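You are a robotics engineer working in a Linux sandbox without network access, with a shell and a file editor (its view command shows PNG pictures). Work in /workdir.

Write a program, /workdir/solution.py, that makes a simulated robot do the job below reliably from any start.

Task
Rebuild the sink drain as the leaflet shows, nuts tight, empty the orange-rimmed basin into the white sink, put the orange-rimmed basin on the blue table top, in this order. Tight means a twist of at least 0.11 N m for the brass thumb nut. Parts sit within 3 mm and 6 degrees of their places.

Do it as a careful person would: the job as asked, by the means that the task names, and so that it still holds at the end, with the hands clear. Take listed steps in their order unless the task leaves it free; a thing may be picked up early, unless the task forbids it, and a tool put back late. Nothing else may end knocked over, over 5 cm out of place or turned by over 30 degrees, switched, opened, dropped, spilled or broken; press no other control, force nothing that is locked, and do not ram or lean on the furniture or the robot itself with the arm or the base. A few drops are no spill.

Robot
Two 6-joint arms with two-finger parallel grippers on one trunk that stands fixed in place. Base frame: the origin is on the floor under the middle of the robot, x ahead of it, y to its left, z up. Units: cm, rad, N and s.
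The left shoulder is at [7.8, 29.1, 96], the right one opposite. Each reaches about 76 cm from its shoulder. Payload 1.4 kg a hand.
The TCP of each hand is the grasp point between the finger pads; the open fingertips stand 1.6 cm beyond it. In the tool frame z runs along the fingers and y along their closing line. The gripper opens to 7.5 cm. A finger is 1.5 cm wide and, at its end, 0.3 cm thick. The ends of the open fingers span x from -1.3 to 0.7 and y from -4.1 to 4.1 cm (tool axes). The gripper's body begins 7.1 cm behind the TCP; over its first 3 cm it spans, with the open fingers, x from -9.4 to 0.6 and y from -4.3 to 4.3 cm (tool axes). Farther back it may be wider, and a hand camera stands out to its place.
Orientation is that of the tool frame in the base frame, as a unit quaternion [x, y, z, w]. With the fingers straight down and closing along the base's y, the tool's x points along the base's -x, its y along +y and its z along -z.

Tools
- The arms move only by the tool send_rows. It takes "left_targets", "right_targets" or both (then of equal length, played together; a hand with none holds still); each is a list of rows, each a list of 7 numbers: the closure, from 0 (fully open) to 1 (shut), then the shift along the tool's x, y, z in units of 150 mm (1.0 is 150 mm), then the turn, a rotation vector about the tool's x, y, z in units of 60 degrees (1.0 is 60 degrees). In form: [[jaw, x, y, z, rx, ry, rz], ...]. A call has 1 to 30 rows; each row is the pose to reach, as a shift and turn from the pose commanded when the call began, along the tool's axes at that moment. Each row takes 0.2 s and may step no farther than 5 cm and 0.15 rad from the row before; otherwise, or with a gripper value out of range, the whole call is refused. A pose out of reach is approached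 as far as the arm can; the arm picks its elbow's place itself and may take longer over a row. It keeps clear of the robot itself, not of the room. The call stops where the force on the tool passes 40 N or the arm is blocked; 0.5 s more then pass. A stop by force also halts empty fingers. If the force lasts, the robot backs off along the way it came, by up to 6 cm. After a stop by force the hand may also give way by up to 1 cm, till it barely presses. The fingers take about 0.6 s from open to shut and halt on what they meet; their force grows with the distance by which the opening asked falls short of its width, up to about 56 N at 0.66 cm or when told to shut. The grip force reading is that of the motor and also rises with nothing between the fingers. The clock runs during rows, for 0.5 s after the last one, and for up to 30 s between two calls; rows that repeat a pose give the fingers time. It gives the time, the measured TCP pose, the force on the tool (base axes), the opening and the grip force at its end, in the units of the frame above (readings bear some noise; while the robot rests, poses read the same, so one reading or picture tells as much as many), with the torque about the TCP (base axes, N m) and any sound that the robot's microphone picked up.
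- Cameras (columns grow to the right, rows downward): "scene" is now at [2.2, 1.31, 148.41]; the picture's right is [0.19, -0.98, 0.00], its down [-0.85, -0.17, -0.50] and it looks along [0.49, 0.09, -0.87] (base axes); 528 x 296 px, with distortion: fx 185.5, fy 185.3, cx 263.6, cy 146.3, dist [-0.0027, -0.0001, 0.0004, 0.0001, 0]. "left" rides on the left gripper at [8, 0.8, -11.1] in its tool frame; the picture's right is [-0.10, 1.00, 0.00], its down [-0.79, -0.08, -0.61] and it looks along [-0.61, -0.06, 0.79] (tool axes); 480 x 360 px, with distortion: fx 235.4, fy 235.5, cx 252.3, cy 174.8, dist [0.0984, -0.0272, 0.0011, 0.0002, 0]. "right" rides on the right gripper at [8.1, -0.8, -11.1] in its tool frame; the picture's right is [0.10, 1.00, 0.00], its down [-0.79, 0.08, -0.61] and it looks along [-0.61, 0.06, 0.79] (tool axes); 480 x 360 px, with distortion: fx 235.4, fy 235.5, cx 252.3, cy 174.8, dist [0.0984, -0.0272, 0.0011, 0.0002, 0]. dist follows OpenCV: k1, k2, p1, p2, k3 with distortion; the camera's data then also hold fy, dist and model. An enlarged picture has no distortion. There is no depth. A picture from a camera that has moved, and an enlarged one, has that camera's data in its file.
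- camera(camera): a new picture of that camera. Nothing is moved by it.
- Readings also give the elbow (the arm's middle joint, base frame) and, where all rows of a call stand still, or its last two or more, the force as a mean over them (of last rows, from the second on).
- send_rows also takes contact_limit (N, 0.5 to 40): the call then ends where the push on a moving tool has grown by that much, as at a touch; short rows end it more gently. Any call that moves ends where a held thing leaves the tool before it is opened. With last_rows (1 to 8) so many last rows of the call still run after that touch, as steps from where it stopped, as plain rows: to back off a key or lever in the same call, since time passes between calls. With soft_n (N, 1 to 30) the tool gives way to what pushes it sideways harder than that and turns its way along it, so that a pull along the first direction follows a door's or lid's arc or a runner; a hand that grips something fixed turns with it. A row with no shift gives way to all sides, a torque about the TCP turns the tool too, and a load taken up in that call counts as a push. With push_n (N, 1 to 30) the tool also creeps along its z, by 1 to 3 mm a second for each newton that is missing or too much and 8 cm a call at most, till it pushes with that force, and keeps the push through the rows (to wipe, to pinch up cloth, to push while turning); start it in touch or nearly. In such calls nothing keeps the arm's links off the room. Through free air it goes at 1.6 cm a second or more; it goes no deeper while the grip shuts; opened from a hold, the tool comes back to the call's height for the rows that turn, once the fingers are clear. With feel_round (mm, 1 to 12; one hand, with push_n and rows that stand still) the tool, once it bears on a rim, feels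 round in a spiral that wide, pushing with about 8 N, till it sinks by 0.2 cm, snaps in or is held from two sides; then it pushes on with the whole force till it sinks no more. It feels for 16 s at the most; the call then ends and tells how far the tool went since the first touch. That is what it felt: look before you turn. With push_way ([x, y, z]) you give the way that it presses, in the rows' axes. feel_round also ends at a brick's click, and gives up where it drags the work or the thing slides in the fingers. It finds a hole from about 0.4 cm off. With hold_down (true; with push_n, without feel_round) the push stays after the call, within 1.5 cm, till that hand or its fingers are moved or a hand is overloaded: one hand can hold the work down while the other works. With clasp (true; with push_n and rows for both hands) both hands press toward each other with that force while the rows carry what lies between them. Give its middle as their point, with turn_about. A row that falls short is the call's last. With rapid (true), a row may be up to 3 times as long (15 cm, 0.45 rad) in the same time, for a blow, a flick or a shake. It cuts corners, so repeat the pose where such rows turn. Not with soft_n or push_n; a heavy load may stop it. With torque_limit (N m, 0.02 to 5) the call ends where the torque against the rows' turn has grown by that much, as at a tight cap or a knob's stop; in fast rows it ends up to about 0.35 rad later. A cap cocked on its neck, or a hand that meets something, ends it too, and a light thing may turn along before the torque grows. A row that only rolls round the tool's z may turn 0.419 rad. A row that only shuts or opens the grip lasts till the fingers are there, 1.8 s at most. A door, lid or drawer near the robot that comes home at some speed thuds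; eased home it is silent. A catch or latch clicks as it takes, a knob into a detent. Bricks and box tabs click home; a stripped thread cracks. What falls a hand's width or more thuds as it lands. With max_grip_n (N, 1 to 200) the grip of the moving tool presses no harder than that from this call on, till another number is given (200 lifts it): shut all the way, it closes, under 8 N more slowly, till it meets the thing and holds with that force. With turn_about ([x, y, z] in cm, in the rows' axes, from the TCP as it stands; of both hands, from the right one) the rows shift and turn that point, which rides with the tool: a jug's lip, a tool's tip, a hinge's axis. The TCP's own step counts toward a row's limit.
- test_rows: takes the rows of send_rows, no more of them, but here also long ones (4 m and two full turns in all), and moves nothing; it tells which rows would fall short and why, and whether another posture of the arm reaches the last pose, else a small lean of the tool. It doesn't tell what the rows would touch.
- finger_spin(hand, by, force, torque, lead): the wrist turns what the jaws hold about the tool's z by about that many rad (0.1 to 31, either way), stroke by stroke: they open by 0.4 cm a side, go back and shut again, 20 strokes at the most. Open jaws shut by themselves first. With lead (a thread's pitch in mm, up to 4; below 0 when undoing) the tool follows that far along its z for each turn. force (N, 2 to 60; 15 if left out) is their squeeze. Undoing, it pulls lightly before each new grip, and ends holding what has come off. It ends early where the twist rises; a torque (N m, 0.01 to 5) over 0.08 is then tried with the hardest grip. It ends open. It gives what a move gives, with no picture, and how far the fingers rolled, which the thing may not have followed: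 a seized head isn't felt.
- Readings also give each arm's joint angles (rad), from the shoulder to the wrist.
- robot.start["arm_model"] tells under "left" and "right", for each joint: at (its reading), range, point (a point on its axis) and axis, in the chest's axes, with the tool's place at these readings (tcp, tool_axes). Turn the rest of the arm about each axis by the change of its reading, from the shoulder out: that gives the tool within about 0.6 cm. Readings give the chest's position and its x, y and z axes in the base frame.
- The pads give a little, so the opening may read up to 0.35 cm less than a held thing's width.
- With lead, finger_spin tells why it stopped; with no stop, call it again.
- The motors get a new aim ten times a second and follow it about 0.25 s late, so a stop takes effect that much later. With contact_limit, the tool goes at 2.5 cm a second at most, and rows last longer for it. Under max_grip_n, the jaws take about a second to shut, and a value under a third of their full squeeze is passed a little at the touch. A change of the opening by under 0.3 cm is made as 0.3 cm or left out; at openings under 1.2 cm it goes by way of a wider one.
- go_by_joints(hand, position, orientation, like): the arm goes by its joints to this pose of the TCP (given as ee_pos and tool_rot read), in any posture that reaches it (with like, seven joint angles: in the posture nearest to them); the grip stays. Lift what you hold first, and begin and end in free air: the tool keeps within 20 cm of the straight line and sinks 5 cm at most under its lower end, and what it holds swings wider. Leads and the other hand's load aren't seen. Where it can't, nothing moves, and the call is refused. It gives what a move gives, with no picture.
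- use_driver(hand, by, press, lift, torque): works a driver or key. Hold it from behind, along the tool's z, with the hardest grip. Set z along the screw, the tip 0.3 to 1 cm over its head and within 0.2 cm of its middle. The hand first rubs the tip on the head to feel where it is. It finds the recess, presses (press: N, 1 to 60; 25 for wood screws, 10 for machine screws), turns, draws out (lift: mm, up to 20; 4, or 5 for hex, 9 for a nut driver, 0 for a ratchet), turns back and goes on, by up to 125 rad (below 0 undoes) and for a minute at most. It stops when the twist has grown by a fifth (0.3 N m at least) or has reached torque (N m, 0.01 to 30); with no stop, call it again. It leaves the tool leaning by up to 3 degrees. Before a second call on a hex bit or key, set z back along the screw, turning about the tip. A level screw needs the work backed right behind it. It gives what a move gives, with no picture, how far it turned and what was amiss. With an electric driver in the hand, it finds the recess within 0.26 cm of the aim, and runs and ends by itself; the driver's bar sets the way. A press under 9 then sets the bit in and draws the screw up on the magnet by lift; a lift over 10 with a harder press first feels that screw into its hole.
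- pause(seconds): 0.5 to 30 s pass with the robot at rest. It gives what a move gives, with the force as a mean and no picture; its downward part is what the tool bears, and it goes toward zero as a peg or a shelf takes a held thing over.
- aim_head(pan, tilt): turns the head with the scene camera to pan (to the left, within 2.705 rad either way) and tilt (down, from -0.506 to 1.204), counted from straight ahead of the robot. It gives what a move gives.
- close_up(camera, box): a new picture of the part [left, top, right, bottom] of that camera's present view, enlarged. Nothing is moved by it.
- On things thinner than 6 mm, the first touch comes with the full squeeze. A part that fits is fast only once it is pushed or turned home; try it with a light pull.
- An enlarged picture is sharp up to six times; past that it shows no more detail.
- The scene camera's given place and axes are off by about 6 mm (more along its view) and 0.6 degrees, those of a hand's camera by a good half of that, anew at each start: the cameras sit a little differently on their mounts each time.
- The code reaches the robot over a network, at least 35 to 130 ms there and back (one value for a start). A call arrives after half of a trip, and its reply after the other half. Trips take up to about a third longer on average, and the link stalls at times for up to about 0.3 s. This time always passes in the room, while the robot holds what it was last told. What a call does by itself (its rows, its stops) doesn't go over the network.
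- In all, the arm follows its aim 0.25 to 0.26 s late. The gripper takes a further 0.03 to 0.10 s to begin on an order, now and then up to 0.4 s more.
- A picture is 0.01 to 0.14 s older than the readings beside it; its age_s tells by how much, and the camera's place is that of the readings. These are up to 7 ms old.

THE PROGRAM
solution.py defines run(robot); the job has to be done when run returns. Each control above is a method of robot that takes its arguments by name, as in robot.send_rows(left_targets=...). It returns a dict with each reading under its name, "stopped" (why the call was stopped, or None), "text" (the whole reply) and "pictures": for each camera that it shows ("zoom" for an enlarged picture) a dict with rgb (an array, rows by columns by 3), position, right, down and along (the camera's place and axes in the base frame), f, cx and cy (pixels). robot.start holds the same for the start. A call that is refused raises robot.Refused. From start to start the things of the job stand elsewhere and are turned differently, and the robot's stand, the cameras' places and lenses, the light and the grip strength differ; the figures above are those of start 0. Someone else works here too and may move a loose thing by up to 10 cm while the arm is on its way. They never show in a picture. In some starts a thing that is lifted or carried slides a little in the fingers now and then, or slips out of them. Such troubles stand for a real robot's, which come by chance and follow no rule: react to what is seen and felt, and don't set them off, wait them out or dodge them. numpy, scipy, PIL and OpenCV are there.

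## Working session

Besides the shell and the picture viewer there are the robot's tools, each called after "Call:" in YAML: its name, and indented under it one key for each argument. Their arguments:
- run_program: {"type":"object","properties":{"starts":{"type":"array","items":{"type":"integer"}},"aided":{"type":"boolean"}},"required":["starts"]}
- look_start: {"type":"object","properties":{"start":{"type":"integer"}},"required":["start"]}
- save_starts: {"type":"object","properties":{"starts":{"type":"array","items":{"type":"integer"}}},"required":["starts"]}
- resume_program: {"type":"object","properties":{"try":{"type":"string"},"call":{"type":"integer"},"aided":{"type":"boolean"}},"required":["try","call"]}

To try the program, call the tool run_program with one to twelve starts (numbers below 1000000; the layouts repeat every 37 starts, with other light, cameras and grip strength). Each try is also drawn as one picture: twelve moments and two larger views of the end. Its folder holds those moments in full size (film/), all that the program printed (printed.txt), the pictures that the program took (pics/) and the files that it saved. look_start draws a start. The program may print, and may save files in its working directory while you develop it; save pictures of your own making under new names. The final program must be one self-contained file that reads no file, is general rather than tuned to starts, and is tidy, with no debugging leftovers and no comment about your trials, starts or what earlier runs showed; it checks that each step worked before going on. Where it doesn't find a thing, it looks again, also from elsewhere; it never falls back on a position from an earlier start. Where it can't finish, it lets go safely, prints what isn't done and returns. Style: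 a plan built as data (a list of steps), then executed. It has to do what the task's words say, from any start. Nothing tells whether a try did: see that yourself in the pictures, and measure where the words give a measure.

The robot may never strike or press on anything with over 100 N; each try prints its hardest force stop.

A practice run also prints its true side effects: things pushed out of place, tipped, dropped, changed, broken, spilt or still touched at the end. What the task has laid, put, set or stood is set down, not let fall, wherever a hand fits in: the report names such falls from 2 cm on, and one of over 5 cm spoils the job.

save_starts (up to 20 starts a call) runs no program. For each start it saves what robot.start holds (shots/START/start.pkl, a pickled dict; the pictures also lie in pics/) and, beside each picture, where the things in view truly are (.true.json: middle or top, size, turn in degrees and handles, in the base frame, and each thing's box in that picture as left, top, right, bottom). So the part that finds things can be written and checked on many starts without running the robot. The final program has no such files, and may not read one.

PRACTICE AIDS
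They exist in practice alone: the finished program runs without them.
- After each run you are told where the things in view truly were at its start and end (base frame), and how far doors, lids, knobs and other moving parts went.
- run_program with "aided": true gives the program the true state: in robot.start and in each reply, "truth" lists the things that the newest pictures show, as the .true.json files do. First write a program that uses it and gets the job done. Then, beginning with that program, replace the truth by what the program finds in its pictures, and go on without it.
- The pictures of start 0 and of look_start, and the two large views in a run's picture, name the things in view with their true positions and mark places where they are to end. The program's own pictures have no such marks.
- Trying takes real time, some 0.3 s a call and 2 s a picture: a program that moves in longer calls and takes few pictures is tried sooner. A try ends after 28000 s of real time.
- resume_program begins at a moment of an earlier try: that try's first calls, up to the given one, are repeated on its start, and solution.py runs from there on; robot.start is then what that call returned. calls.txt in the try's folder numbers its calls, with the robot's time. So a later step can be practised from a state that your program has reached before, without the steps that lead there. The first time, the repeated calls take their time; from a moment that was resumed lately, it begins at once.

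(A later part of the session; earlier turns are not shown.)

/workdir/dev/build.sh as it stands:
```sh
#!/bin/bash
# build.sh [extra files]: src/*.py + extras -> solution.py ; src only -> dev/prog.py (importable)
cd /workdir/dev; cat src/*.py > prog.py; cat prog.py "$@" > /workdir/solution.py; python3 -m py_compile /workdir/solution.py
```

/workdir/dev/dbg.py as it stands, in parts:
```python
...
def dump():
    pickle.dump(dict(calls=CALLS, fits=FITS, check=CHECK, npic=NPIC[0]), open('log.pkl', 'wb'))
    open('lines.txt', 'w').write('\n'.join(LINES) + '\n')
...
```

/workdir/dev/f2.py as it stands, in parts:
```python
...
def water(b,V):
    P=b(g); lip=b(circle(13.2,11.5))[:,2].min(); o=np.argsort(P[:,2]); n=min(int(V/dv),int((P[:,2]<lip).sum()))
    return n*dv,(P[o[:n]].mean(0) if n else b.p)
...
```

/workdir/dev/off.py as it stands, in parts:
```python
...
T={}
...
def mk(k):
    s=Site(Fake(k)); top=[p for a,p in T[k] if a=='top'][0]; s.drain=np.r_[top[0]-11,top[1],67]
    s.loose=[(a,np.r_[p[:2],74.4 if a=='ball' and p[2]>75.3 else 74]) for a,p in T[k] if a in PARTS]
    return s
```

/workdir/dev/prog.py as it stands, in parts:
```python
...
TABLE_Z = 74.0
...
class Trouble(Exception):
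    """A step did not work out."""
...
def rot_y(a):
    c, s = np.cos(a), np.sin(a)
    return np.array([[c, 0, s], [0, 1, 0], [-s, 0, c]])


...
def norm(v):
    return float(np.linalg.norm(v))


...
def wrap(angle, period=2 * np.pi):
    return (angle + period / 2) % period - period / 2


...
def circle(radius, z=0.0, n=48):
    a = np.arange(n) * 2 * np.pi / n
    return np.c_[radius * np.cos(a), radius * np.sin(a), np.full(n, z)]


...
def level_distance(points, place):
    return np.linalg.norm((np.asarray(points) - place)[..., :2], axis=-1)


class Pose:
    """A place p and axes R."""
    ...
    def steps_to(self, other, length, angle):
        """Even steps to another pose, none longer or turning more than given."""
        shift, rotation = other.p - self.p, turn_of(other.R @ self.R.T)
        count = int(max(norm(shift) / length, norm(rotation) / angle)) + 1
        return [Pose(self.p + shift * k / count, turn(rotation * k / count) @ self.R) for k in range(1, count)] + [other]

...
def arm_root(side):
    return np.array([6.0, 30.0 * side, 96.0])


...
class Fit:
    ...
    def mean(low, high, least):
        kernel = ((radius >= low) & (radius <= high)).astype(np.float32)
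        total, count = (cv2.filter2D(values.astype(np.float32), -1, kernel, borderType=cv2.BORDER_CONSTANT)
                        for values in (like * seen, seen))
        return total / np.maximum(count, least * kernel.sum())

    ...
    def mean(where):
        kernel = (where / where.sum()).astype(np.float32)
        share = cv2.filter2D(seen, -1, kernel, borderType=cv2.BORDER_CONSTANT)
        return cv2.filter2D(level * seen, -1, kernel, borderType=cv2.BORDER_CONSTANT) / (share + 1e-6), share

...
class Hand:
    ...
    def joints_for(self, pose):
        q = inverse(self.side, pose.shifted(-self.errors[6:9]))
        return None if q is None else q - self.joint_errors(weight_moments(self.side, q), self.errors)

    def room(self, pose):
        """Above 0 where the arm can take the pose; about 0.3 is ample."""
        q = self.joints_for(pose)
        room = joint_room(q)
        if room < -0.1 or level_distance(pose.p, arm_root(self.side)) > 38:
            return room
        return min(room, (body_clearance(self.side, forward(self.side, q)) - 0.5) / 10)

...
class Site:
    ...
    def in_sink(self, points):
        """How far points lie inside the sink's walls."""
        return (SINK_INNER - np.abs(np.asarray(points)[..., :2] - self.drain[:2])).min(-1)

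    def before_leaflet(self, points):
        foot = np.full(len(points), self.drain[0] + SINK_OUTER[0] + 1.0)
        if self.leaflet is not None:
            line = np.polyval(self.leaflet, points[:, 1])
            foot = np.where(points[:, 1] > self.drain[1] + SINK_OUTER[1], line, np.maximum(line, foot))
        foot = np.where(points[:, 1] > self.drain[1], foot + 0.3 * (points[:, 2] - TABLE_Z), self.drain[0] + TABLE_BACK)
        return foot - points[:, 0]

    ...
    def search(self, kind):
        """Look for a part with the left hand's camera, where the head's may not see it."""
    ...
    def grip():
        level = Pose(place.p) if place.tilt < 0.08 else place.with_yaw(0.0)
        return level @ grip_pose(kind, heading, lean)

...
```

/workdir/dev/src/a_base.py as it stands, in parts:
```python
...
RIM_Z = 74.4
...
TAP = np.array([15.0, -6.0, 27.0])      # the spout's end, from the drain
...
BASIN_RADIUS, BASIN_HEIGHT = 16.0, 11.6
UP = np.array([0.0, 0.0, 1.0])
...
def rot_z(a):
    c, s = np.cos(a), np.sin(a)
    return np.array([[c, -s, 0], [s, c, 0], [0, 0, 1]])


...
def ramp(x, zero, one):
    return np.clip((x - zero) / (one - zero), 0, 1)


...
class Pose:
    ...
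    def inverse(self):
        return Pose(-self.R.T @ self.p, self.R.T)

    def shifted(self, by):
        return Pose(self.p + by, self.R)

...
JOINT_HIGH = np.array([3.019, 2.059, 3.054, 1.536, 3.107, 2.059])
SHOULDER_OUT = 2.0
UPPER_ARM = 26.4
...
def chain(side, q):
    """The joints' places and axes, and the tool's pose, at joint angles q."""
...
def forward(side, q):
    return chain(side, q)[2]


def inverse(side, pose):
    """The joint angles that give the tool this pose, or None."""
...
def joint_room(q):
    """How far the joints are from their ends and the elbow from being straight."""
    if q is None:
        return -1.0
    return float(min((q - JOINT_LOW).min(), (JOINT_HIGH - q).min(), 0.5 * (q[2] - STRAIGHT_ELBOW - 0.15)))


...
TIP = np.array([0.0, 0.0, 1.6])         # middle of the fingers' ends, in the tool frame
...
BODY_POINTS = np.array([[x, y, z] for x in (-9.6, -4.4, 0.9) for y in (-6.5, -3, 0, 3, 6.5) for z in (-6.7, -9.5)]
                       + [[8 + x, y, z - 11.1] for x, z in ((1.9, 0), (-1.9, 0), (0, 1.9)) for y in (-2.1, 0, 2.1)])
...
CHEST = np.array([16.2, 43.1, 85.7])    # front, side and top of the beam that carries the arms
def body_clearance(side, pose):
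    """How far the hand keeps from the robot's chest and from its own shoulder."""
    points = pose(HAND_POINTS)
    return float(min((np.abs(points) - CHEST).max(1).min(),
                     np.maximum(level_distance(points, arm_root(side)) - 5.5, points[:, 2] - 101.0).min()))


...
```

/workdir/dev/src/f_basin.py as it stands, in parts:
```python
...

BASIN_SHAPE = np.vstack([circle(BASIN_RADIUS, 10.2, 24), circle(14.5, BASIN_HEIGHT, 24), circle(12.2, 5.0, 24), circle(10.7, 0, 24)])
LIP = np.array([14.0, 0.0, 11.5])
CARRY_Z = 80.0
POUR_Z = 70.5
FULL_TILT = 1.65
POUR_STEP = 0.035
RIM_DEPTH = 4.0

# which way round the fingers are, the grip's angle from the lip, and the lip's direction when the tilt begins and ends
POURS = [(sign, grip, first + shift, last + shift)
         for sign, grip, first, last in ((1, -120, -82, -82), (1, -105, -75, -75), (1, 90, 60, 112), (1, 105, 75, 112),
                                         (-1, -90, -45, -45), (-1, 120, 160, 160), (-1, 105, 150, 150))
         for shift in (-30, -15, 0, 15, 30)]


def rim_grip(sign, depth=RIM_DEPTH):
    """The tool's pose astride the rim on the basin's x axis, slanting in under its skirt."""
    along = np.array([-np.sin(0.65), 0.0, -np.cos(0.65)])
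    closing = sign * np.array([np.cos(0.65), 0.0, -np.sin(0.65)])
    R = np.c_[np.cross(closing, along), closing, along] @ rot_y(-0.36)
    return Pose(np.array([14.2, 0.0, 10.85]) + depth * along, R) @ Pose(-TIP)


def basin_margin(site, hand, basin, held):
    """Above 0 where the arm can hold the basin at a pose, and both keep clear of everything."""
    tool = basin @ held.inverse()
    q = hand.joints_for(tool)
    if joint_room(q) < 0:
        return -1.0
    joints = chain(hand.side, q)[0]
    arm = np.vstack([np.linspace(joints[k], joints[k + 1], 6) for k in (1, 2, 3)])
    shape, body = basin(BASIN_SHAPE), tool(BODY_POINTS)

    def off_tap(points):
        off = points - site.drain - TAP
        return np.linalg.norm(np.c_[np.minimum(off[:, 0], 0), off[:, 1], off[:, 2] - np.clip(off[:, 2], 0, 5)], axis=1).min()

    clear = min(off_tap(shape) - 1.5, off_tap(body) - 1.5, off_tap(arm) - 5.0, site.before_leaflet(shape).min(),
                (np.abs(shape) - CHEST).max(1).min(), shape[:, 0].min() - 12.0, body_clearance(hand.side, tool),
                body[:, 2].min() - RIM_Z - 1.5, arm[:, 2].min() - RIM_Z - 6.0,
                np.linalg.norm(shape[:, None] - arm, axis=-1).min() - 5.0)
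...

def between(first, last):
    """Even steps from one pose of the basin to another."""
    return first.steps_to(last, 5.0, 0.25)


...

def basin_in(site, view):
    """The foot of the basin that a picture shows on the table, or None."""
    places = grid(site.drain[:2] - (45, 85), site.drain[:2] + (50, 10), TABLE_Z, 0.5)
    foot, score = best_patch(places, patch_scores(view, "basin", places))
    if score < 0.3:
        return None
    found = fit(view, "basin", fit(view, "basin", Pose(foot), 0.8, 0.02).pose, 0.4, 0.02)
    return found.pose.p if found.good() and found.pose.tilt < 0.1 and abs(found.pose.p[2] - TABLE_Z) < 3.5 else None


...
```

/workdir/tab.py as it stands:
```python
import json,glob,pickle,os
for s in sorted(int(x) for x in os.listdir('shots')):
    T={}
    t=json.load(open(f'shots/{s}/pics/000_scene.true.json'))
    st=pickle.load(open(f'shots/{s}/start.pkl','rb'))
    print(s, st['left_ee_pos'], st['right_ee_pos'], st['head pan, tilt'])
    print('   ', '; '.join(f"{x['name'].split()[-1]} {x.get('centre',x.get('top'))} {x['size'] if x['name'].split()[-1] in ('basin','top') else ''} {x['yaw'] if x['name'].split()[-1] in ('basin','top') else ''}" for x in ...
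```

View /workdir/runs/035_start85/film.png

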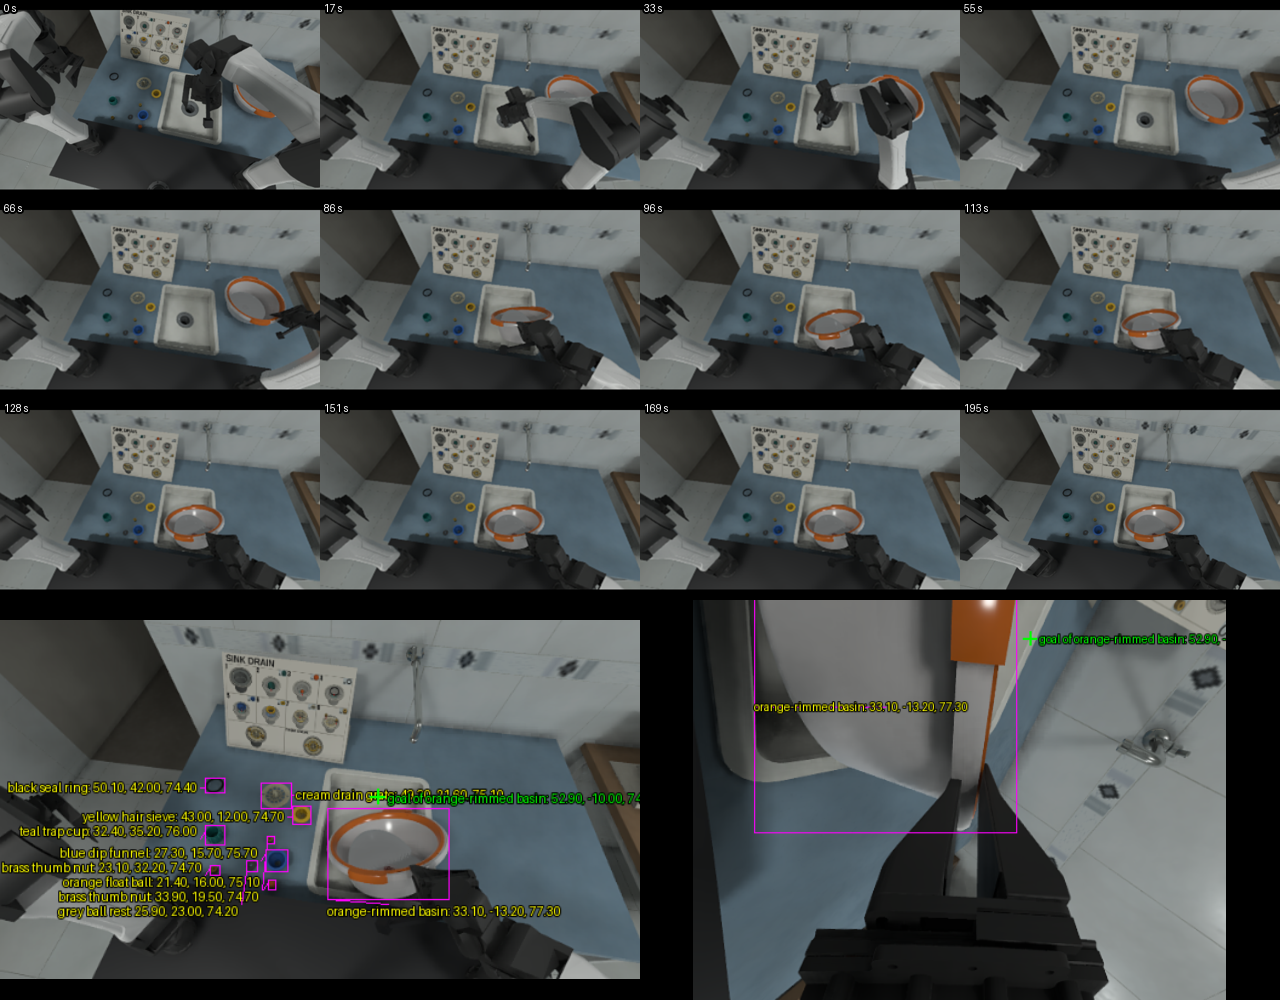

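```bash
cd /workdir; python3 - <<'EOF'
import glob,re,numpy as np
n=0
for f in sorted(glob.glob('runs/0[23]*/lines.txt')):
    for l in open(f):
        m=re.search(r'sight_held (\w+) p\d+ moved \[(.*?)\]',l)
        if m:
            n+=1; v=np.array(m.group(2).split(),float)
            if np.linalg.norm(v)>.3 or m.group(1)=='False': print(f[5:17],l[:170].strip())
        if 'TROUBLE' in l: print(f[5:17],l[:150].strip())
print(n)
EOF
```

```text
028_start3/l [94 157s p31] TROUBLE the ball is not seen in the fingers ball[43.5 42.8 76. ] y-101.0 t1
028_start3/l [112 194s p38] TROUBLE the ball was not found ball[36.8  8.6 81.7] y170.0 t20
028_start3/l [130 237s p45] TROUBLE the ball was not found ball[36.9  8.6 81.7] y170.0 t20
028_start3/l [148 277s p52] TROUBLE the ball was not found ball[36.8  8.7 81.8] y170.0 t20
028_start3/l [166 318s p59] TROUBLE the ball was not found ball[36.7  8.7 81.6] y170.0 t20
028_start3/l [184 360s p66] TROUBLE the ball was not found ball[36.9  8.7 81.7] y170.0 t20
028_start3/l [202 403s p73] TROUBLE the ball was not found ball[36.7  8.7 81.8] y170.0 t20
029_start1/l [75 129s p26] TROUBLE the grate does not go in grate[47.  -5.3 70.9] y-89.0 t1
029_start1/l [95 154s p32] TROUBLE the nut is not where it was seen nut[36.7 35.5 74.7] y-50.0 t0 nut2[39.9 17.  74.7] y-17.0 t0
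029_start12/ [66 110s p18] TROUBLE the arm was stopped with the basin basin[40.2  6.9 78.5] y32.0 t56
029_start12/ [72 118s p19] TROUBLE send_rows was refused: row 1 steps farther than a row can; nothing moved basin[40.   4.3 80.6] y21.0 t55
030_start11/ [68 106s p16] TROUBLE send_rows was refused: row 1 steps farther than a row can; nothing moved basin[38.7  3.7 88.6] y-162.0 t60
030_start11/ [69 106s p17] TROUBLE send_rows was refused: row 1 steps farther than a row can; nothing moved basin[38.7  3.7 88.6] y-162.0 t60
030_start12/ [69 112s p16] TROUBLE send_rows was refused: row 1 steps farther than a row can; nothing moved basin[36.8 16.4 88.3] y-37.0 t51
030_start12/ [70 112s p17] TROUBLE send_rows was refused: row 1 steps farther than a row can; nothing moved basin[36.8 16.4 88.3] y-37.0 t51
030_start16/ [46 98s p19] TROUBLE the cup is not where it was seen cup[52.1 33.6 76. ] y49.0 t0
030_start16/ [93 176s p29] TROUBLE send_rows was refused: row 1 steps farther than a row can; nothing moved ball[65.7 15.1 75.1] y166.0 t0
030_start16/ [93 176s p29] TROUBLE send_rows was refused: row 1 steps farther than a row can; nothing moved ball[65.7 15.1 75.1] y166.0 t0
030_start16/ [93 176s p29] TROUBLE send_rows was refused: -10.045117503379982 is not a number from -10 to 10 ball[65.7 15.1 75.1] y166.0 t0
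030_start18/ [163 260s p44] TROUBLE send_rows was refused: row 1 steps farther than a row can; nothing moved funnel[41.7  5.  68.8] y-64.0 t1
030_start18/ [163 260s p44] TROUBLE send_rows was refused: -11.469052536482469 is not a number from -10 to 10 funnel[41.7  5.  68.8] y-64.0 t1
030_start18/ [163 260s p44] TROUBLE send_rows was refused: -15.128749508664578 is not a number from -10 to 10 funnel[41.7  5.  68.8] y-64.0 t1
030_start18/ [163 260s p44] TROUBLE send_rows was refused: -12.988111908758265 is not a number from -10 to 10 funnel[41.7  5.  68.8] y-64.0 t1
030_start18/ [163 260s p44] TROUBLE send_rows was refused: -12.988111908758265 is not a number from -10 to 10 funnel[41.7  5.  68.8] y-64.0 t1
030_start18/ [163 260s p44] TROUBLE send_rows was refused: -12.988111908758265 is not a number from -10 to 10 funnel[41.7  5.  68.8] y-64.0 t1
030_start18/ [163 260s p44] TROUBLE send_rows was refused: -12.988111908758265 is not a number from -10 to 10 funnel[41.7  5.  68.8] y-64.0 t1
030_start18/ [163 260s p44] TROUBLE send_rows was refused: -12.988111908758265 is not a number from -10 to 10 funnel[41.7  5.  68.8] y-64.0 t1
030_start2/l [57 100s p15] TROUBLE the arm was stopped with the basin basin[44.2  3.2 81.2] y-19.0 t7
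030_start2/l [60 104s p16] TROUBLE the arm was stopped with the basin basin[43.8 -2.5 80.7] y-19.0 t8
030_start5/l [157 263s p41] TROUBLE the funnel slipped out of the fingers funnel[59.4  8.6 75.7] y29.0 t2
030_start5/l [162 280s p42] TROUBLE send_rows was refused: row 1 steps farther than a row can; nothing moved funnel[59.3  8.7 75.7] y29.0 t0
030_start5/l [176 306s p45] TROUBLE the fingers missed the funnel funnel[59.5  8.4 75.8] y29.0 t3
030_start5/l [192 333s p49] sight_held True p49 moved [ 0.42 -0.01  0.13] held [57.68  9.35 74.14] ax[ 2.3 -1.4] yaw 0.1 funnel[58.5  8.6 75.8] y35.0 t3
030_start5/l [234 388s p58] TROUBLE send_rows was refused: row 1 steps farther than a row can; nothing moved sieve[46.3 -9.6 67.8] y20.0 t0
030_start5/l [234 388s p58] TROUBLE send_rows was refused: row 1 steps farther than a row can; nothing moved sieve[46.3 -9.6 67.8] y20.0 t0
030_start5/l [234 388s p58] TROUBLE send_rows was refused: row 1 steps farther than a row can; nothing moved sieve[46.3 -9.6 67.8] y20.0 t0
030_start5/l [234 388s p58] TROUBLE send_rows was refused: row 3 steps farther than a row can; nothing moved sieve[46.3 -9.6 67.8] y20.0 t0
030_start5/l [234 388s p58] TROUBLE send_rows was refused: row 3 steps farther than a row can; nothing moved sieve[46.3 -9.6 67.8] y20.0 t0
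030_start5/l [234 388s p58] TROUBLE send_rows was refused: row 3 steps farther than a row can; nothing moved sieve[46.3 -9.6 67.8] y20.0 t0
030_start5/l [234 388s p58] TROUBLE send_rows was refused: row 3 steps farther than a row can; nothing moved sieve[46.3 -9.6 67.8] y20.0 t0
030_start5/l [234 388s p58] TROUBLE send_rows was refused: row 3 steps farther than a row can; nothing moved sieve[46.3 -9.6 67.8] y20.0 t0
030_start9/l [70 110s p17] TROUBLE send_rows was refused: row 1 steps farther than a row can; nothing moved basin[ 35.5 -10.4  84.8] y51.0 t80
030_start9/l [71 110s p18] TROUBLE send_rows was refused: row 2 steps farther than a row can; nothing moved basin[ 35.5 -10.4  84.8] y51.0 t80
031_start16/ [101 175s p32] sight_held False p32 moved [0. 0. 0.] held [65.45 14.18 74.13] ax[ 0.9 -0.2] yaw 0.2 ball[65.2 15.2 75.5] y167.0 t1
031_start16/ [120 199s p35] TROUBLE the ball is not seated
031_start16/ [139 243s p41] TROUBLE the ball was not found ball[52.1 -9.6 60.8] y-168.0 t34
031_start16/ [157 289s p47] TROUBLE the ball was not found ball[52.1 -9.6 60.8] y-168.0 t34
031_start16/ [175 334s p53] TROUBLE the ball was not found ball[52.1 -9.6 60.8] y-168.0 t34
031_start16/ [193 379s p59] TROUBLE the ball was not found ball[52.1 -9.6 60.8] y-168.0 t34
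031_start16/ [211 425s p65] TROUBLE the ball was not found ball[52.1 -9.6 60.8] y-168.0 t34
031_start16/ [229 471s p71] TROUBLE the ball was not found ball[52.1 -9.6 60.8] y-168.0 t34
031_start18/ [91 154s p28] sight_held True p28 moved [-0.07 -0.01 -0.32] held [25.17 47.89 75.69] ax[ 0.6 -0.2] yaw -0.1 ball[24.9 48.4 76.4] y151.0 t4
031_start18/ [336 639s p71] TROUBLE the nut is not where it was seen nut[20.9 37.7 74.7] y103.0 t0 nut2[41.9  8.9 67.5] y177.0 t0
031_start18/ [448 960s p83] TROUBLE the arm was stopped with the basin basin[32.1  4.6 80.2] y-21.0 t11
031_start3/l [186 286s p49] sight_held True p49 moved [0.3  0.02 0.12] held [40.64 30.7  74.89] ax[ 1.9 -0.4] yaw 0.1 sieve[40.9 29.6 75.6] y-74.0 t2
031_start5/l [119 203s p34] TROUBLE the ring is not where it was seen ring[27.  29.6 74.4] y-19.0 t0
031_start5/l [214 341s p55] TROUBLE the sieve is not seated sieve[ 46.8 -10.1  65.5] y21.0 t0
031_start5/l [228 381s p59] TROUBLE the sieve is not where it was seen sieve[ 46.8 -10.1  65.5] y21.0 t0
031_start5/l [241 420s p63] TROUBLE the sieve is not where it was seen sieve[ 46.8 -10.1  65.5] y21.0 t0
031_start5/l [254 458s p67] TROUBLE the sieve is not where it was seen sieve[ 46.8 -10.1  65.5] y21.0 t0
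031_start5/l [267 497s p71] TROUBLE the sieve is not where it was seen sieve[ 46.8 -10.1  65.5] y21.0 t0
031_start5/l [280 537s p75] TROUBLE the sieve is not where it was seen sieve[ 46.8 -10.1  65.5] y21.0 t0
031_start5/l [293 576s p79] TROUBLE the sieve is not where it was seen sieve[ 46.8 -10.1  65.5] y21.0 t0
034_start122 [54 92s p14] TROUBLE the arm was stopped with the basin basin[30.1  4.7 88.9] y179.0 t6
125
```

```bash
cd /workdir/dev
python3 - <<'EOF'
from prog import *
g=np.stack(np.meshgrid(np.arange(-13.5,13.6,.25),np.arange(-13.5,13.6,.25),np.arange(.3,11.5,.2)),-1).reshape(-1,3)
g=g[np.hypot(g[:,0],g[:,1])<10.2+2.8*g[:,2]/11.5]; dv=.0625*.2
for t in (0,.05,.1,.2,.4,.6,.8,.9,1,1.1,1.2,1.3):
    b=Pose(R=rot_y(t)); P=b(g); lip=b(circle(13.2,11.5))[:,2].min(); o=np.argsort(P[:,2]); cap=(P[:,2]<lip).sum(); n=min(int(420/dv),cap)
    print(t,round(cap*dv),g[o[:n]].mean(0).round(1))
EOF
cat e9.py; cat off.py; python3 tab.py | cut -c1-100 | head -5
```

```text
0 4767 [0.  0.  0.8]
0.05 4478 [ 1.2 -0.   0.9]
0.1 4144 [ 2.4 -0.   0.9]
0.2 3499 [ 4.2 -0.   1.2]
0.4 2265 [ 6.1 -0.   1.8]
0.6 1186 [7.1 0.  2.3]
0.8 575 [8.  0.  3.1]
0.9 379 [8.5 0.  3.4]
1 230 [9.2 0.  3.4]
1.1 121 [9.8 0.  3.3]
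1.2 42 [10.3  0.   3.1]
1.3 1 [10.5  0.   1.6]
from off import *
Y={}
for l in os.popen('cd ..; python3 tab.py').read().split('\n'):
    if l[:1].isdigit(): k=int(l.split()[0])
    elif l.strip(): Y[k]=float(re.search(r'basin \[[^\]]*\] \[[^\]]*\] (\S+);',l).group(1))
for k in (map(int,sys.argv[1:]) if sys.argv[1:] else range(20)):
    s=mk(k); h=s.hands['right']; b=np.r_[[p for a,p in T[k] if a=='basin'][0][:2],74]; t=time.time()
    try:
        yaw,pour,lip=plan_pour(s,h,b,np.radians(Y[k])); held=rim_grip(pour[0]).inverse(); place=Pose(b,rot_z(yaw)); lifted=place.shifted(6*UP)
        m=[basin_margin(s,h,p,held) for p in [place,lifted]+between(lifted,tilted(s,pour,lip,0))+[tilted(s,pour,lip,x) for x in np.linspace(.2,1.65,7)]]
        print(k,s.drain[:2],b[:2],Y[k],'yaw %.0f'%np.degrees(yaw),pour,lip,'%.1fs'%(time.time()-t),np.array(m))
    except Trouble as e: print(k,s.drain[:2],b[:2],Y[k],e)
from ana import *
import re,time
T={}
for l in os.popen('cd ..; python3 tab.py').read().split('\n'):
    if l[:1].isdigit(): k=int(l.split()[0])
    elif l.strip(): T[k]=[(a,np.array(eval(b))) for a,b in re.findall(r'(\w+) (\[[^\]]*\])',l)]
class Fake:
    def __init__(s,k): s.start=pickle.load(open('/workdir/shots/%d/start.pkl'%k,'rb'))
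def mk(k):
    s=Site(Fake(k)); top=[p for a,p in T[k] if a=='top'][0]; s.drain=np.r_[top[0]-11,top[1],67]
    s.loose=[(a,np.r_[p[:2],74.4 if a=='ball' and p[2]>75.3 else 74]) for a,p in T[k] if a in PARTS]
    return s
python3.13: can't open file '/workdir/dev/tab.py': [Errno 2] No such file or directory
```

```bash
cd /workdir/dev; cp -r src src_old2; python3 - <<'EOF'
import re
s=open('src/f_basin.py').read()
a=s.index('BASIN_SHAPE'); b=s.index('def between')
new='''BASIN_SHAPE = np.vstack([circle(BASIN_RADIUS, 10.2, 24), circle(14.5, BASIN_HEIGHT, 24), circle(12.2, 5.0, 24), circle(10.7, 0, 24)])
LIP = np.array([14.0, 0.0, 11.5])
BASIN_WEIGHT, USUAL_WATER = 2.5, 4.2        # N
RIM_DEPTH = 5.8
CARRY_Z = 79.0
POUR_Z = 70.0
BRINK, FULL_TILT = 0.7, 1.55                # tilts at which no water runs yet, and at which none is left
POUR_STEP = 0.08
BEHIND = 2.5

# which way round the fingers are, the grip's angle from the lip, and the lip's direction at the brink and at the end
POURS = []


def rim_grip(sign, depth=RIM_DEPTH):
    """The tool's pose astride the rim on the basin's x axis, slanting in under its skirt."""
    along = np.array([-np.sin(0.65), 0.0, -np.cos(0.65)])
    closing = sign * np.array([np.cos(0.65), 0.0, -np.sin(0.65)])
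    R = np.c_[np.cross(closing, along), closing, along] @ rot_y(-0.36)
    return Pose(np.array([14.2, 0.0, 10.85]) + depth * along, R) @ Pose(-TIP)


def sags(hand, q, basin, water):
    """How far the joints give under the basin at a pose: for its own weight, and for so much water."""
    points, axes, _ = chain(hand.side, q)
    downhill = -basin.R[2, :2] / max(np.sin(basin.tilt), 1e-6)
    pool = np.r_[downhill * np.interp(basin.tilt, (0, 0.2, 0.4, 1.3), (0, 4.2, 6.1, 10.5)), min(3.3, 0.8 + 3 * basin.tilt)]
    levers = basin([5.5 * UP, pool])[:, None] - hand.errors[6:9] - points
    moments = 0.01 * (levers[..., 0] * axes[:, 1] - levers[..., 1] * axes[:, 0])
    return moments * JOINT_GIVE * [[BASIN_WEIGHT], [water * ramp(basin.tilt, 1.45, 0.95)]]


def basin_margin(site, hand, basin, held):
    """Above 0 where the arm can hold the basin at a pose, and both keep clear of everything."""
    tool = basin @ held.inverse()
    q = hand.joints_for(tool)
    if joint_room(q) < 0:
        return -1.0
    joints = chain(hand.side, q)[0]
    arm = np.vstack([np.linspace(joints[k], joints[k + 1], 6) for k in (1, 2, 3)])
    shape, body = basin(BASIN_SHAPE), tool(BODY_POINTS)
    command = q - sags(hand, q, basin, USUAL_WATER).sum(0)

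    def off_tap(points):
        off = points - site.drain - TAP
        return np.linalg.norm(np.c_[np.minimum(off[:, 0], 0), off[:, 1], off[:, 2] - np.clip(off[:, 2], 0, 5)], axis=1).min()

    clear = min(off_tap(shape) - 1.5, off_tap(body) - 1.5, off_tap(arm) - 5.0, site.before_leaflet(shape).min(),
                (np.abs(shape) - CHEST).max(1).min(), shape[:, 0].min() - 12.0, body_clearance(hand.side, tool),
                body_clearance(hand.side, forward(hand.side, command)),
                body[:, 2].min() - RIM_Z - 1.5, arm[:, 2].min() - RIM_Z - 6.0,
                np.linalg.norm(shape[:, None] - arm, axis=-1).min() - 5.0)
    return min(joint_room(q), joint_room(command), clear / 15)


def tilted(site, pour, tilt):
    """The basin's pose, its x axis through the grip, that sends the stream into the drain."""
    grip, first, last = np.radians(pour[1:4])
    R = rot_z(np.interp(tilt, (BRINK, FULL_TILT), (first, last)))
    lip = site.drain + R[:, 0] * np.interp(tilt, (0, BRINK, 1.3, FULL_TILT), (pour[4], -BEHIND, -BEHIND, -1.0))
    basin = Pose(lip - R @ rot_y(tilt) @ LIP, R @ rot_y(tilt) @ rot_z(grip))
    points = basin(BASIN_SHAPE)
    least = np.maximum(max(POUR_Z, CARRY_Z - 13 * tilt), RIM_Z + 2.5 - 2.0 * np.maximum(0, site.in_sink(points) - 2.0))
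    return basin.shifted(UP * (least - points[:, 2]).max())


'''
open('src/f_basin.py','w').write(s[:a]+new+s[b:])
s=open('src/a_base.py').read()
s=s.replace("SHOULDER_OUT = 2.0","JOINT_GIVE = np.array([1 / 80] * 3 + [1 / 10] * 3)      # rad for each N m\nSHOULDER_OUT = 2.0")
open('src/a_base.py','w').write(s)
EOF
./build.sh; cat > f3.py <<'EOF'
from off import *
import itertools
s=mk(0); h=s.hands['right']; s.leaflet=None
print(sorted({(round(p[0]-11,1),round(p[1],1)) for k in T for a,p in T[k] if a=='top'}))
dirs=np.arange(-180,180,15); tl=(.7,.98,1.27,1.55)
out={}
for dx,dy in [(36.9,-10),(36.9,5),(44,-2),(51.9,-10),(51.9,5)]:
    s.drain=np.array([dx,dy,67.]); res=[]
    for sign in (1,-1):
        held=rim_grip(sign).inverse()
        for grip in (-150,-135,-120,-105,-90,-75,-60,60,75,90,105,120,135,150):
            M=np.full((len(dirs),4),-1.)
            for i,d in enumerate(dirs):
                for j,t in enumerate(tl): M[i,j]=basin_margin(s,h,tilted(s,(sign,grip,d,d,0),t),held)
            best=max((min(M[(i+j*k)%24,j] for j in range(4))-.02*abs(k),dirs[i],dirs[i]+45*k) for i in range(24) for k in (-1,0,1))
            out[dx,dy,sign,grip]=M
            if best[0]>0.03: res.append((round(best[0],2),sign,grip,int(best[1]),int(best[2])))
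    print(dx,dy,[(float(r[0]),)+r[1:] for r in sorted(res,reverse=True)[:10]])
pickle.dump(out,open('f3.pkl','wb'))
EOF
time python3 f3.py
```

```text
[(np.float64(36.9), np.float64(-10.0)), (np.float64(41.9), np.float64(-10.0)), (np.float64(41.9), np.float64(-5.0)), (np.float64(41.9), np.float64(0.0)), (np.float64(41.9), np.float64(5.0)), (np.float64(46.9), np.float64(-10.0)), (np.float64(46.9), np.float64(-5.0)), (np.float64(46.9), np.float64(0.0)), (np.float64(46.9), np.float64(5.0)), (np.float64(51.9), np.float64(-10.0)), (np.float64(51.9), np.float64(-5.0)), (np.float64(51.9), np.float64(5.0))]
36.9 -10 [(0.31, 1, -150, -90, -90), (0.16, 1, -135, -105, -60)]
36.9 5 [(0.14, 1, -135, -75, -75), (0.13, 1, -120, -90, -135)]
44 -2 [(0.46, 1, -135, -60, -60), (0.46, 1, -150, -60, -60), (0.13, 1, -120, -90, -135), (0.08, -1, -90, -30, -30), (0.08, -1, -105, -30, -30)]
51.9 -10 [(0.48, 1, -135, -75, -75), (0.46, 1, -150, -30, -75), (0.41, -1, -105, 0, -45), (0.27, -1, -90, -45, -45), (0.2, -1, -120, 0, -45), (0.13, 1, -120, -90, -135), (0.11, 1, 120, 45, 90), (0.11, 1, 105, 45, 90), (0.11, 1, 90, 45, 90), (0.11, -1, 150, 45, 90)]
51.9 5 [(0.48, 1, -135, -60, -60), (0.46, 1, -150, -15, -60), (0.27, -1, -90, -30, -30), (0.27, -1, -105, 15, -30), (0.23, 1, -120, -45, -45)]
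real	0m5.785s
user	0m5.679s
sys	0m0.073s
```

```bash
cd /workdir/dev; cat > f4.py <<'EOF'
from off import *
s=mk(0); h=s.hands['right']; s.leaflet=None
dirs=np.arange(-135,-14,15)
for dx,dy in [(36.9,-10),(36.9,5),(41.9,-5),(41.9,5),(51.9,-10),(51.9,5)]:
    s.drain=np.array([dx,dy,67.]); held=rim_grip(1).inverse(); print(dx,dy,dirs)
    for grip in (-180,-165,-150,-135):
        a=[min(basin_margin(s,h,tilted(s,(1,grip,d,d,0),t),held) for t in (.7,.98,1.27,1.55)) for d in dirs]
        b=[max(min(basin_margin(s,h,tilted(s,(1,grip,d,d,ah),t),held) for t in (0,.35)) for ah in (-2.5,4,10,16)) for d in dirs]
        print(grip,np.array(a),np.array(b))
EOF
time python3 f4.py
```

```text
36.9 -10 [-135 -120 -105  -90  -75  -60  -45  -30  -15]
-180 [-1.   -1.   -1.   -1.    0.14  0.03 -0.1  -0.17 -1.  ] [-1.   -1.   -1.   -1.    0.13  0.13  0.13  0.1   0.04]
-165 [-1.   -1.   -1.    0.2   0.2   0.03 -0.1  -0.17 -1.  ] [-1.   -1.   -1.    0.14  0.18  0.13  0.13  0.1   0.04]
-150 [-1.   -1.    0.22  0.31  0.2   0.03 -0.1  -0.17 -1.  ] [-1.   -1.    0.15  0.23  0.17  0.13  0.1   0.08  0.04]
-135 [-1.    0.05  0.09  0.08  0.1   0.03 -0.1  -1.   -1.  ] [-1.    0.14  0.2   0.24  0.11  0.1   0.09  0.07  0.04]
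36.9 5 [-135 -120 -105  -90  -75  -60  -45  -30  -15]
-180 [-1.   -1.   -1.   -1.   -1.   -1.   -1.   -0.17 -1.  ] [-1.   -1.   -1.   -1.   -1.   -1.    0.05  0.1   0.04]
-165 [-1.   -1.   -1.   -1.   -1.   -1.   -0.1  -0.17 -0.24] [-1.   -1.   -1.   -1.   -1.    0.08  0.13  0.1   0.04]
-150 [-1.   -1.   -1.   -1.   -1.    0.03 -0.1  -0.17 -0.24] [-1.   -1.   -1.   -1.    0.11  0.13  0.1   0.08  0.04]
-135 [-1.   -1.   -1.    0.05  0.14  0.03 -0.1  -0.17 -1.  ] [-1.   -1.   -1.    0.14  0.11  0.1   0.09  0.07  0.04]
41.9 -5 [-135 -120 -105  -90  -75  -60  -45  -30  -15]
-180 [-1.   -1.   -1.   -1.   -1.    0.03  0.11 -1.   -1.  ] [-1.   -1.   -1.   -1.   -1.    0.13  0.27  0.18  0.15]
-165 [-1.   -1.   -1.   -1.    0.11  0.33  0.11 -0.02 -1.  ] [-1.   -1.   -1.   -1.    0.13  0.27  0.22  0.14  0.15]
-150 [-1.   -1.   -1.    0.18  0.44  0.33  0.11 -0.02 -1.  ] [-1.   -1.   -1.    0.14  0.27  0.24  0.15  0.14  0.15]
-135 [-1.   -1.    0.21  0.24  0.27  0.33  0.11 -1.   -1.  ] [-1.   -1.    0.15  0.23  0.24  0.2   0.17  0.16  0.18]
41.9 5 [-135 -120 -105  -90  -75  -60  -45  -30  -15]
-180 [-1. -1. -1. -1. -1. -1. -1. -1. -1.] [-1.   -1.   -1.   -1.   -1.   -1.   -1.    0.18  0.15]
-165 [-1.   -1.   -1.   -1.   -1.   -1.    0.11 -0.02 -1.  ] [-1.   -1.   -1.   -1.   -1.   -1.    0.22  0.14  0.15]
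-150 [-1.   -1.   -1.   -1.   -1.    0.33  0.11 -0.02 -1.  ] [-1.   -1.   -1.   -1.   -1.    0.24  0.15  0.14  0.15]
-135 [-1.   -1.   -1.   -1.    0.27  0.33  0.11 -0.02 -1.  ] [-1.   -1.   -1.    0.02  0.24  0.2   0.17  0.16  0.18]
51.9 -10 [-135 -120 -105  -90  -75  -60  -45  -30  -15]
-180 [-1. -1. -1. -1. -1. -1. -1. -1. -1.] [-1.   -1.   -1.   -1.   -1.    0.13  0.43  0.34  0.34]
-165 [-1.   -1.   -1.   -1.    0.02  0.4   0.16 -1.   -1.  ] [-1.   -1.   -1.   -1.    0.13  0.37  0.44  0.34  0.34]
-150 [-1.   -1.   -1.    0.13  0.44  0.39  0.25 -1.   -1.  ] [-1.   -1.   -1.    0.14  0.28  0.48  0.41  0.34  0.34]
-135 [-1.   -1.    0.17  0.42  0.48  0.3   0.08 -1.   -1.  ] [-1.   -1.    0.15  0.23  0.48  0.48  0.37  0.34  0.3 ]
51.9 5 [-135 -120 -105  -90  -75  -60  -45  -30  -15]
-180 [-1. -1. -1. -1. -1. -1. -1. -1. -1.] [-1.   -1.   -1.   -1.   -1.   -1.   -1.    0.21  0.34]
-165 [-1.   -1.   -1.   -1.   -1.   -1.    0.05 -1.   -1.  ] [-1.   -1.   -1.   -1.   -1.   -1.    0.18  0.34  0.34]
-150 [-1.   -1.   -1.   -1.   -1.    0.16  0.4   0.16 -1.  ] [-1.   -1.   -1.   -1.   -1.    0.16  0.41  0.34  0.34]
-135 [-1.   -1.   -1.   -1.    0.2   0.48  0.33  0.08 -1.  ] [-1.   -1.   -1.   -1.    0.14  0.36  0.37  0.34  0.34]
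real	0m2.661s
user	0m2.554s
sys	0m0.080s
```

```bash
cd /workdir/dev; python3 - <<'EOF'
s=open('src/f_basin.py').read()
a=s.index('BASIN_SHAPE'); b=s.index('def basin_in')
new='''BASIN_SHAPE = np.vstack([circle(BASIN_RADIUS, 10.2, 24), circle(14.5, BASIN_HEIGHT, 24), circle(12.2, 5.0, 24), circle(10.7, 0, 24)])
LIP = np.array([14.0, 0.0, 11.5])
BASIN_WEIGHT, USUAL_WATER = 2.5, 4.2        # N
RIM_DEPTH = 5.8
CARRY_Z = 79.0
POUR_Z = 70.0
BRINK, FULL_TILT = 0.7, 1.55                # tilts at which no water runs yet, and at which none is left
POUR_STEP = 0.08
BEHIND = 2.5

# the grip's angle from the lip, the lip's direction, and how far past the drain the lip is before the tilt begins
POURS = [(grip, direction, ahead) for grip in np.radians([-150, -142, -135, -127])
         for direction in np.radians(np.arange(-97.5, -40, 7.5)) for ahead in (10.0, 4.0)]


def rim_grip(depth=RIM_DEPTH):
    """The tool's pose astride the rim on the basin's x axis, slanting in under its skirt."""
    along = np.array([-np.sin(0.65), 0.0, -np.cos(0.65)])
    closing = np.array([np.cos(0.65), 0.0, -np.sin(0.65)])
    R = np.c_[np.cross(closing, along), closing, along] @ rot_y(-0.36)
    return Pose(np.array([14.2, 0.0, 10.85]) + depth * along, R) @ Pose(-TIP)


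def sags(hand, q, basin, water):
    """How far the joints give under the basin at a pose: for its own weight, and for so much water."""
    points, axes, _ = chain(hand.side, q)
    downhill = -basin.R[2, :2] / max(np.sin(basin.tilt), 1e-6)
    pool = np.r_[downhill * np.interp(basin.tilt, (0, 0.2, 0.4, 1.3), (0, 4.2, 6.1, 10.5)), min(3.3, 0.8 + 3 * basin.tilt)]
    levers = basin([5.5 * UP, pool])[:, None] - hand.errors[6:9] - points
    moments = 0.01 * (levers[..., 0] * axes[:, 1] - levers[..., 1] * axes[:, 0])
    return moments * JOINT_GIVE * [[BASIN_WEIGHT], [water * ramp(basin.tilt, 1.45, 0.95)]]


def basin_margin(site, hand, basin, held):
    """Above 0 where the arm can hold the basin at a pose, and both keep clear of everything."""
    tool = basin @ held.inverse()
    q = hand.joints_for(tool)
    if joint_room(q) < 0:
        return -1.0
    joints = chain(hand.side, q)[0]
    arm = np.vstack([np.linspace(joints[k], joints[k + 1], 6) for k in (1, 2, 3)])
    shape, body = basin(BASIN_SHAPE), tool(BODY_POINTS)
    command = q - sags(hand, q, basin, USUAL_WATER).sum(0)

    def off_tap(points):
        off = points - site.drain - TAP
        return np.linalg.norm(np.c_[np.minimum(off[:, 0], 0), off[:, 1], off[:, 2] - np.clip(off[:, 2], 0, 5)], axis=1).min()

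    def off_other_arm(points):
        return level_distance(points, arm_root(-hand.side)).min() - 6.5

    clear = min(off_tap(shape) - 1.5, off_tap(body) - 1.5, off_tap(arm) - 5.0, site.before_leaflet(shape).min(),
                off_other_arm(shape), off_other_arm(body) - 1.0, off_other_arm(arm) - 5.0,
                (np.abs(shape) - CHEST).max(1).min(), shape[:, 0].min() - 12.0, body_clearance(hand.side, tool),
                body_clearance(hand.side, forward(hand.side, command)),
                body[:, 2].min() - RIM_Z - 1.5, arm[:, 2].min() - RIM_Z - 6.0,
                np.linalg.norm(shape[:, None] - arm, axis=-1).min() - 5.0)
    return min(joint_room(q), joint_room(command), clear / 15)


def tilted(site, pour, tilt):
    """The basin's pose, its x axis through the grip, that sends the stream into the drain."""
    grip, direction, ahead = pour
    R = rot_z(direction)
    lip = site.drain + R[:, 0] * np.interp(tilt, (0, BRINK, 1.3, FULL_TILT), (ahead, -BEHIND, -BEHIND, -1.0))
    basin = Pose(lip - R @ rot_y(tilt) @ LIP, R @ rot_y(tilt) @ rot_z(grip))
    points = basin(BASIN_SHAPE)
    least = np.maximum(max(POUR_Z, CARRY_Z - 13 * tilt), RIM_Z + 2.5 - 2.0 * np.maximum(0, site.in_sink(points) - 2.0))
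    return basin.shifted(UP * (least - points[:, 2]).max())


def between(first, last):
    """Even steps from one pose of the basin to another."""
    return first.steps_to(last, 5.0, 0.25)


def least_margin(site, hand, poses, floor=0.0):
    least, held = 1.0, rim_grip().inverse()
    for pose in poses:
        least = min(least, basin_margin(site, hand, pose, held))
        if least <= floor:
            break
    return least


def plan_pour(site, hand, foot, tabs):
    """Where to grip the basin and how to tilt it, with the widest margins: the grip's direction and the pour."""
    pours = [(least_margin(site, hand, (tilted(site, pour, tilt) for tilt in (FULL_TILT, 0.0, BRINK, 1.27, 0.98, 0.35))), pour)
             for pour in POURS]
    best = (0.0, None)
    for margin, pour in sorted(pours, key=lambda choice: -choice[0]):
        if margin <= best[0]:
            break
        over_sink = tilted(site, pour, 0.0)
        for yaw in np.arange(-np.pi, np.pi, 0.1):
            place = Pose(foot, rot_z(yaw))
            if abs(wrap(yaw - tabs, np.pi)) > 0.6 and hand.room(place @ rim_grip(-4.0)) > 0.05:
                lifted = place.shifted(UP * (CARRY_Z - TABLE_Z))
                merit = (min(margin, least_margin(site, hand, [place, lifted] + between(lifted, over_sink), best[0]))
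                         - 0.01 * abs(wrap(yaw - over_sink.yaw)))
                best = (merit, (yaw, pour)) if merit > best[0] else best
    if best[1] is None:
        raise Trouble("the arm cannot pour from where the basin stands")
    return best[1]


'''
open('src/f_basin.py','w').write(s[:a]+new+s[b:])
EOF
./build.sh; cat > e9.py <<'EOF'
from off import *
Y={}
for l in os.popen('cd ..; python3 tab.py').read().split('\n'):
    if l[:1].isdigit(): k=int(l.split()[0])
    elif l.strip(): Y[k]=float(re.search(r'basin \[[^\]]*\] \[[^\]]*\] (\S+);',l).group(1))
for k in (map(int,sys.argv[1:]) if sys.argv[1:] else range(20)):
    s=mk(k); h=s.hands['right']; b=np.r_[[p for a,p in T[k] if a=='basin'][0][:2],74]; t=time.time()
    try:
        yaw,pour=plan_pour(s,h,b,np.radians(Y[k])); held=rim_grip().inverse(); place=Pose(b,rot_z(yaw)); lifted=place.shifted(5*UP)
        m=[basin_margin(s,h,p,held) for p in [place,lifted]+between(lifted,tilted(s,pour,0))[1::2]+[tilted(s,pour,x) for x in (0,.35,.7,1,1.3,1.55)]]
        print(k,s.drain[:2],b[:2],Y[k],'yaw %.0f'%np.degrees(yaw),np.degrees(pour[:2]),pour[2],'%.1fs'%(time.time()-t),np.array(m))
    except Trouble as e: print(k,s.drain[:2],b[:2],Y[k],e)
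EOF
python3 e9.py
```

```text
0 [46.9 -5. ] [ 51.3 -41.6] -43.0 yaw 101 [-142.   -52.5] 4.0 2.5s [0.42 0.48 0.48 0.31 0.22 0.3  0.24 0.24 0.38 0.48 0.48 0.48 0.34]
1 [46.9 -5. ] [ 52.6 -47.5] -40.0 yaw 101 [-142.   -52.5] 4.0 3.0s [0.42 0.48 0.48 0.46 0.23 0.22 0.24 0.24 0.38 0.48 0.48 0.48 0.34]
2 [51.9 -5. ] [ 50.1 -48.1] -15.0 yaw 106 [-150.   -52.5] 4.0 1.9s [0.42 0.48 0.48 0.48 0.38 0.33 0.45 0.48 0.47 0.48 0.48 0.48 0.36]
3 [46.9  5. ] [ 44.4 -35.7] 111.0 yaw 147 [-150.   -52.5] 10.0 1.2s [0.19 0.29 0.41 0.42 0.24 0.24 0.32 0.37 0.41 0.48 0.48 0.48]
4 [ 51.9 -10. ] [ 55.3 -51.2] 28.0 yaw 152 [-150.   -52.5] 4.0 3.2s [0.42 0.48 0.48 0.46 0.28 0.28 0.43 0.48 0.47 0.48 0.48 0.48 0.29]
5 [ 46.9 -10. ] [ 45.  -53.5] -60.0 yaw 78 [-150.  -60.] 4.0 1.1s [0.42 0.48 0.48 0.48 0.35 0.29 0.33 0.29 0.41 0.48 0.48 0.48 0.41]
6 [41.9  0. ] [ 46.9 -40.9] 22.0 yaw 158 [-135.  -75.] 4.0 2.7s [0.24 0.33 0.28 0.36 0.17 0.16 0.24 0.24 0.3  0.44 0.48 0.38 0.27]
7 [46.9 -5. ] [ 47.  -46.1] -157.0 yaw 158 [-150.  -60.] 4.0 2.3s [0.33 0.37 0.28 0.33 0.31 0.27 0.31 0.29 0.41 0.48 0.48 0.48 0.48]
8 [41.9  0. ] [ 41.  -43.5] -162.0 yaw 112 [-135.  -75.] 4.0 1.5s [0.37 0.37 0.33 0.33 0.27 0.21 0.24 0.24 0.3  0.44 0.48 0.38 0.27]
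9 [ 36.9 -10. ] [ 43.7 -50.5] 29.0 yaw 152 [-150.  -75.] 10.0 1.1s [0.29 0.32 0.2  0.24 0.15 0.16 0.17 0.17 0.18 0.2  0.23 0.27 0.3 ]
10 [41.9  5. ] [ 46.2 -35.4] -70.0 yaw 170 [-150.   -52.5] 10.0 0.8s [0.18 0.29 0.25 0.31 0.18 0.22 0.2  0.29 0.22 0.3  0.43 0.48]
11 [ 41.9 -10. ] [ 52.9 -44.6] 176.0 yaw 141 [-150.  -90.] 10.0 2.3s [0.42 0.48 0.37 0.14 0.14 0.14 0.23 0.34 0.4  0.48 0.48 0.42]
12 [51.9  5. ] [ 50.9 -34.2] -34.0 yaw 106 [-150.  -45.] 4.0 0.4s [0.42 0.48 0.48 0.48 0.35 0.37 0.41 0.41 0.41 0.45 0.48 0.48 0.4 ]
13 [46.9  5. ] [ 46.2 -32.8] -13.0 yaw 129 [-150.   -52.5] 4.0 1.6s [0.42 0.48 0.46 0.38 0.29 0.27 0.24 0.24 0.35 0.41 0.48 0.48 0.48]
14 [46.9  0. ] [ 53.6 -36.3] 169.0 yaw 124 [-135.  -45.] 4.0 2.3s [0.42 0.48 0.48 0.27 0.21 0.26 0.2  0.2  0.32 0.45 0.48 0.48 0.26]
15 [41.9 -5. ] [ 41.6 -46.2] -156.0 yaw 124 [-150.   -67.5] 4.0 1.9s [0.29 0.33 0.33 0.31 0.27 0.24 0.24 0.23 0.33 0.37 0.44 0.48 0.48]
16 [ 51.9 -10. ] [ 52.6 -47.2] -164.0 yaw 152 [-150.   -52.5] 4.0 1.8s [0.42 0.48 0.47 0.39 0.29 0.35 0.48 0.48 0.47 0.48 0.48 0.48 0.29]
17 [46.9 -5. ] [ 48.8 -46.6] -20.0 yaw 118 [-150.  -60.] 4.0 2.7s [0.42 0.48 0.48 0.48 0.27 0.25 0.33 0.29 0.41 0.48 0.48 0.48 0.48]
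18 [41.9  5. ] [ 39.5 -34. ] -17.0 yaw 112 [-150.  -60.] 10.0 0.8s [0.27 0.33 0.33 0.28 0.22 0.22 0.24 0.33 0.33 0.41 0.48 0.48]
19 [ 41.9 -10. ] [ 44.2 -48. ] -124.0 yaw 135 [-150.   -67.5] 4.0 3.1s [0.27 0.36 0.33 0.33 0.2  0.24 0.23 0.23 0.33 0.37 0.44 0.48 0.48]
```

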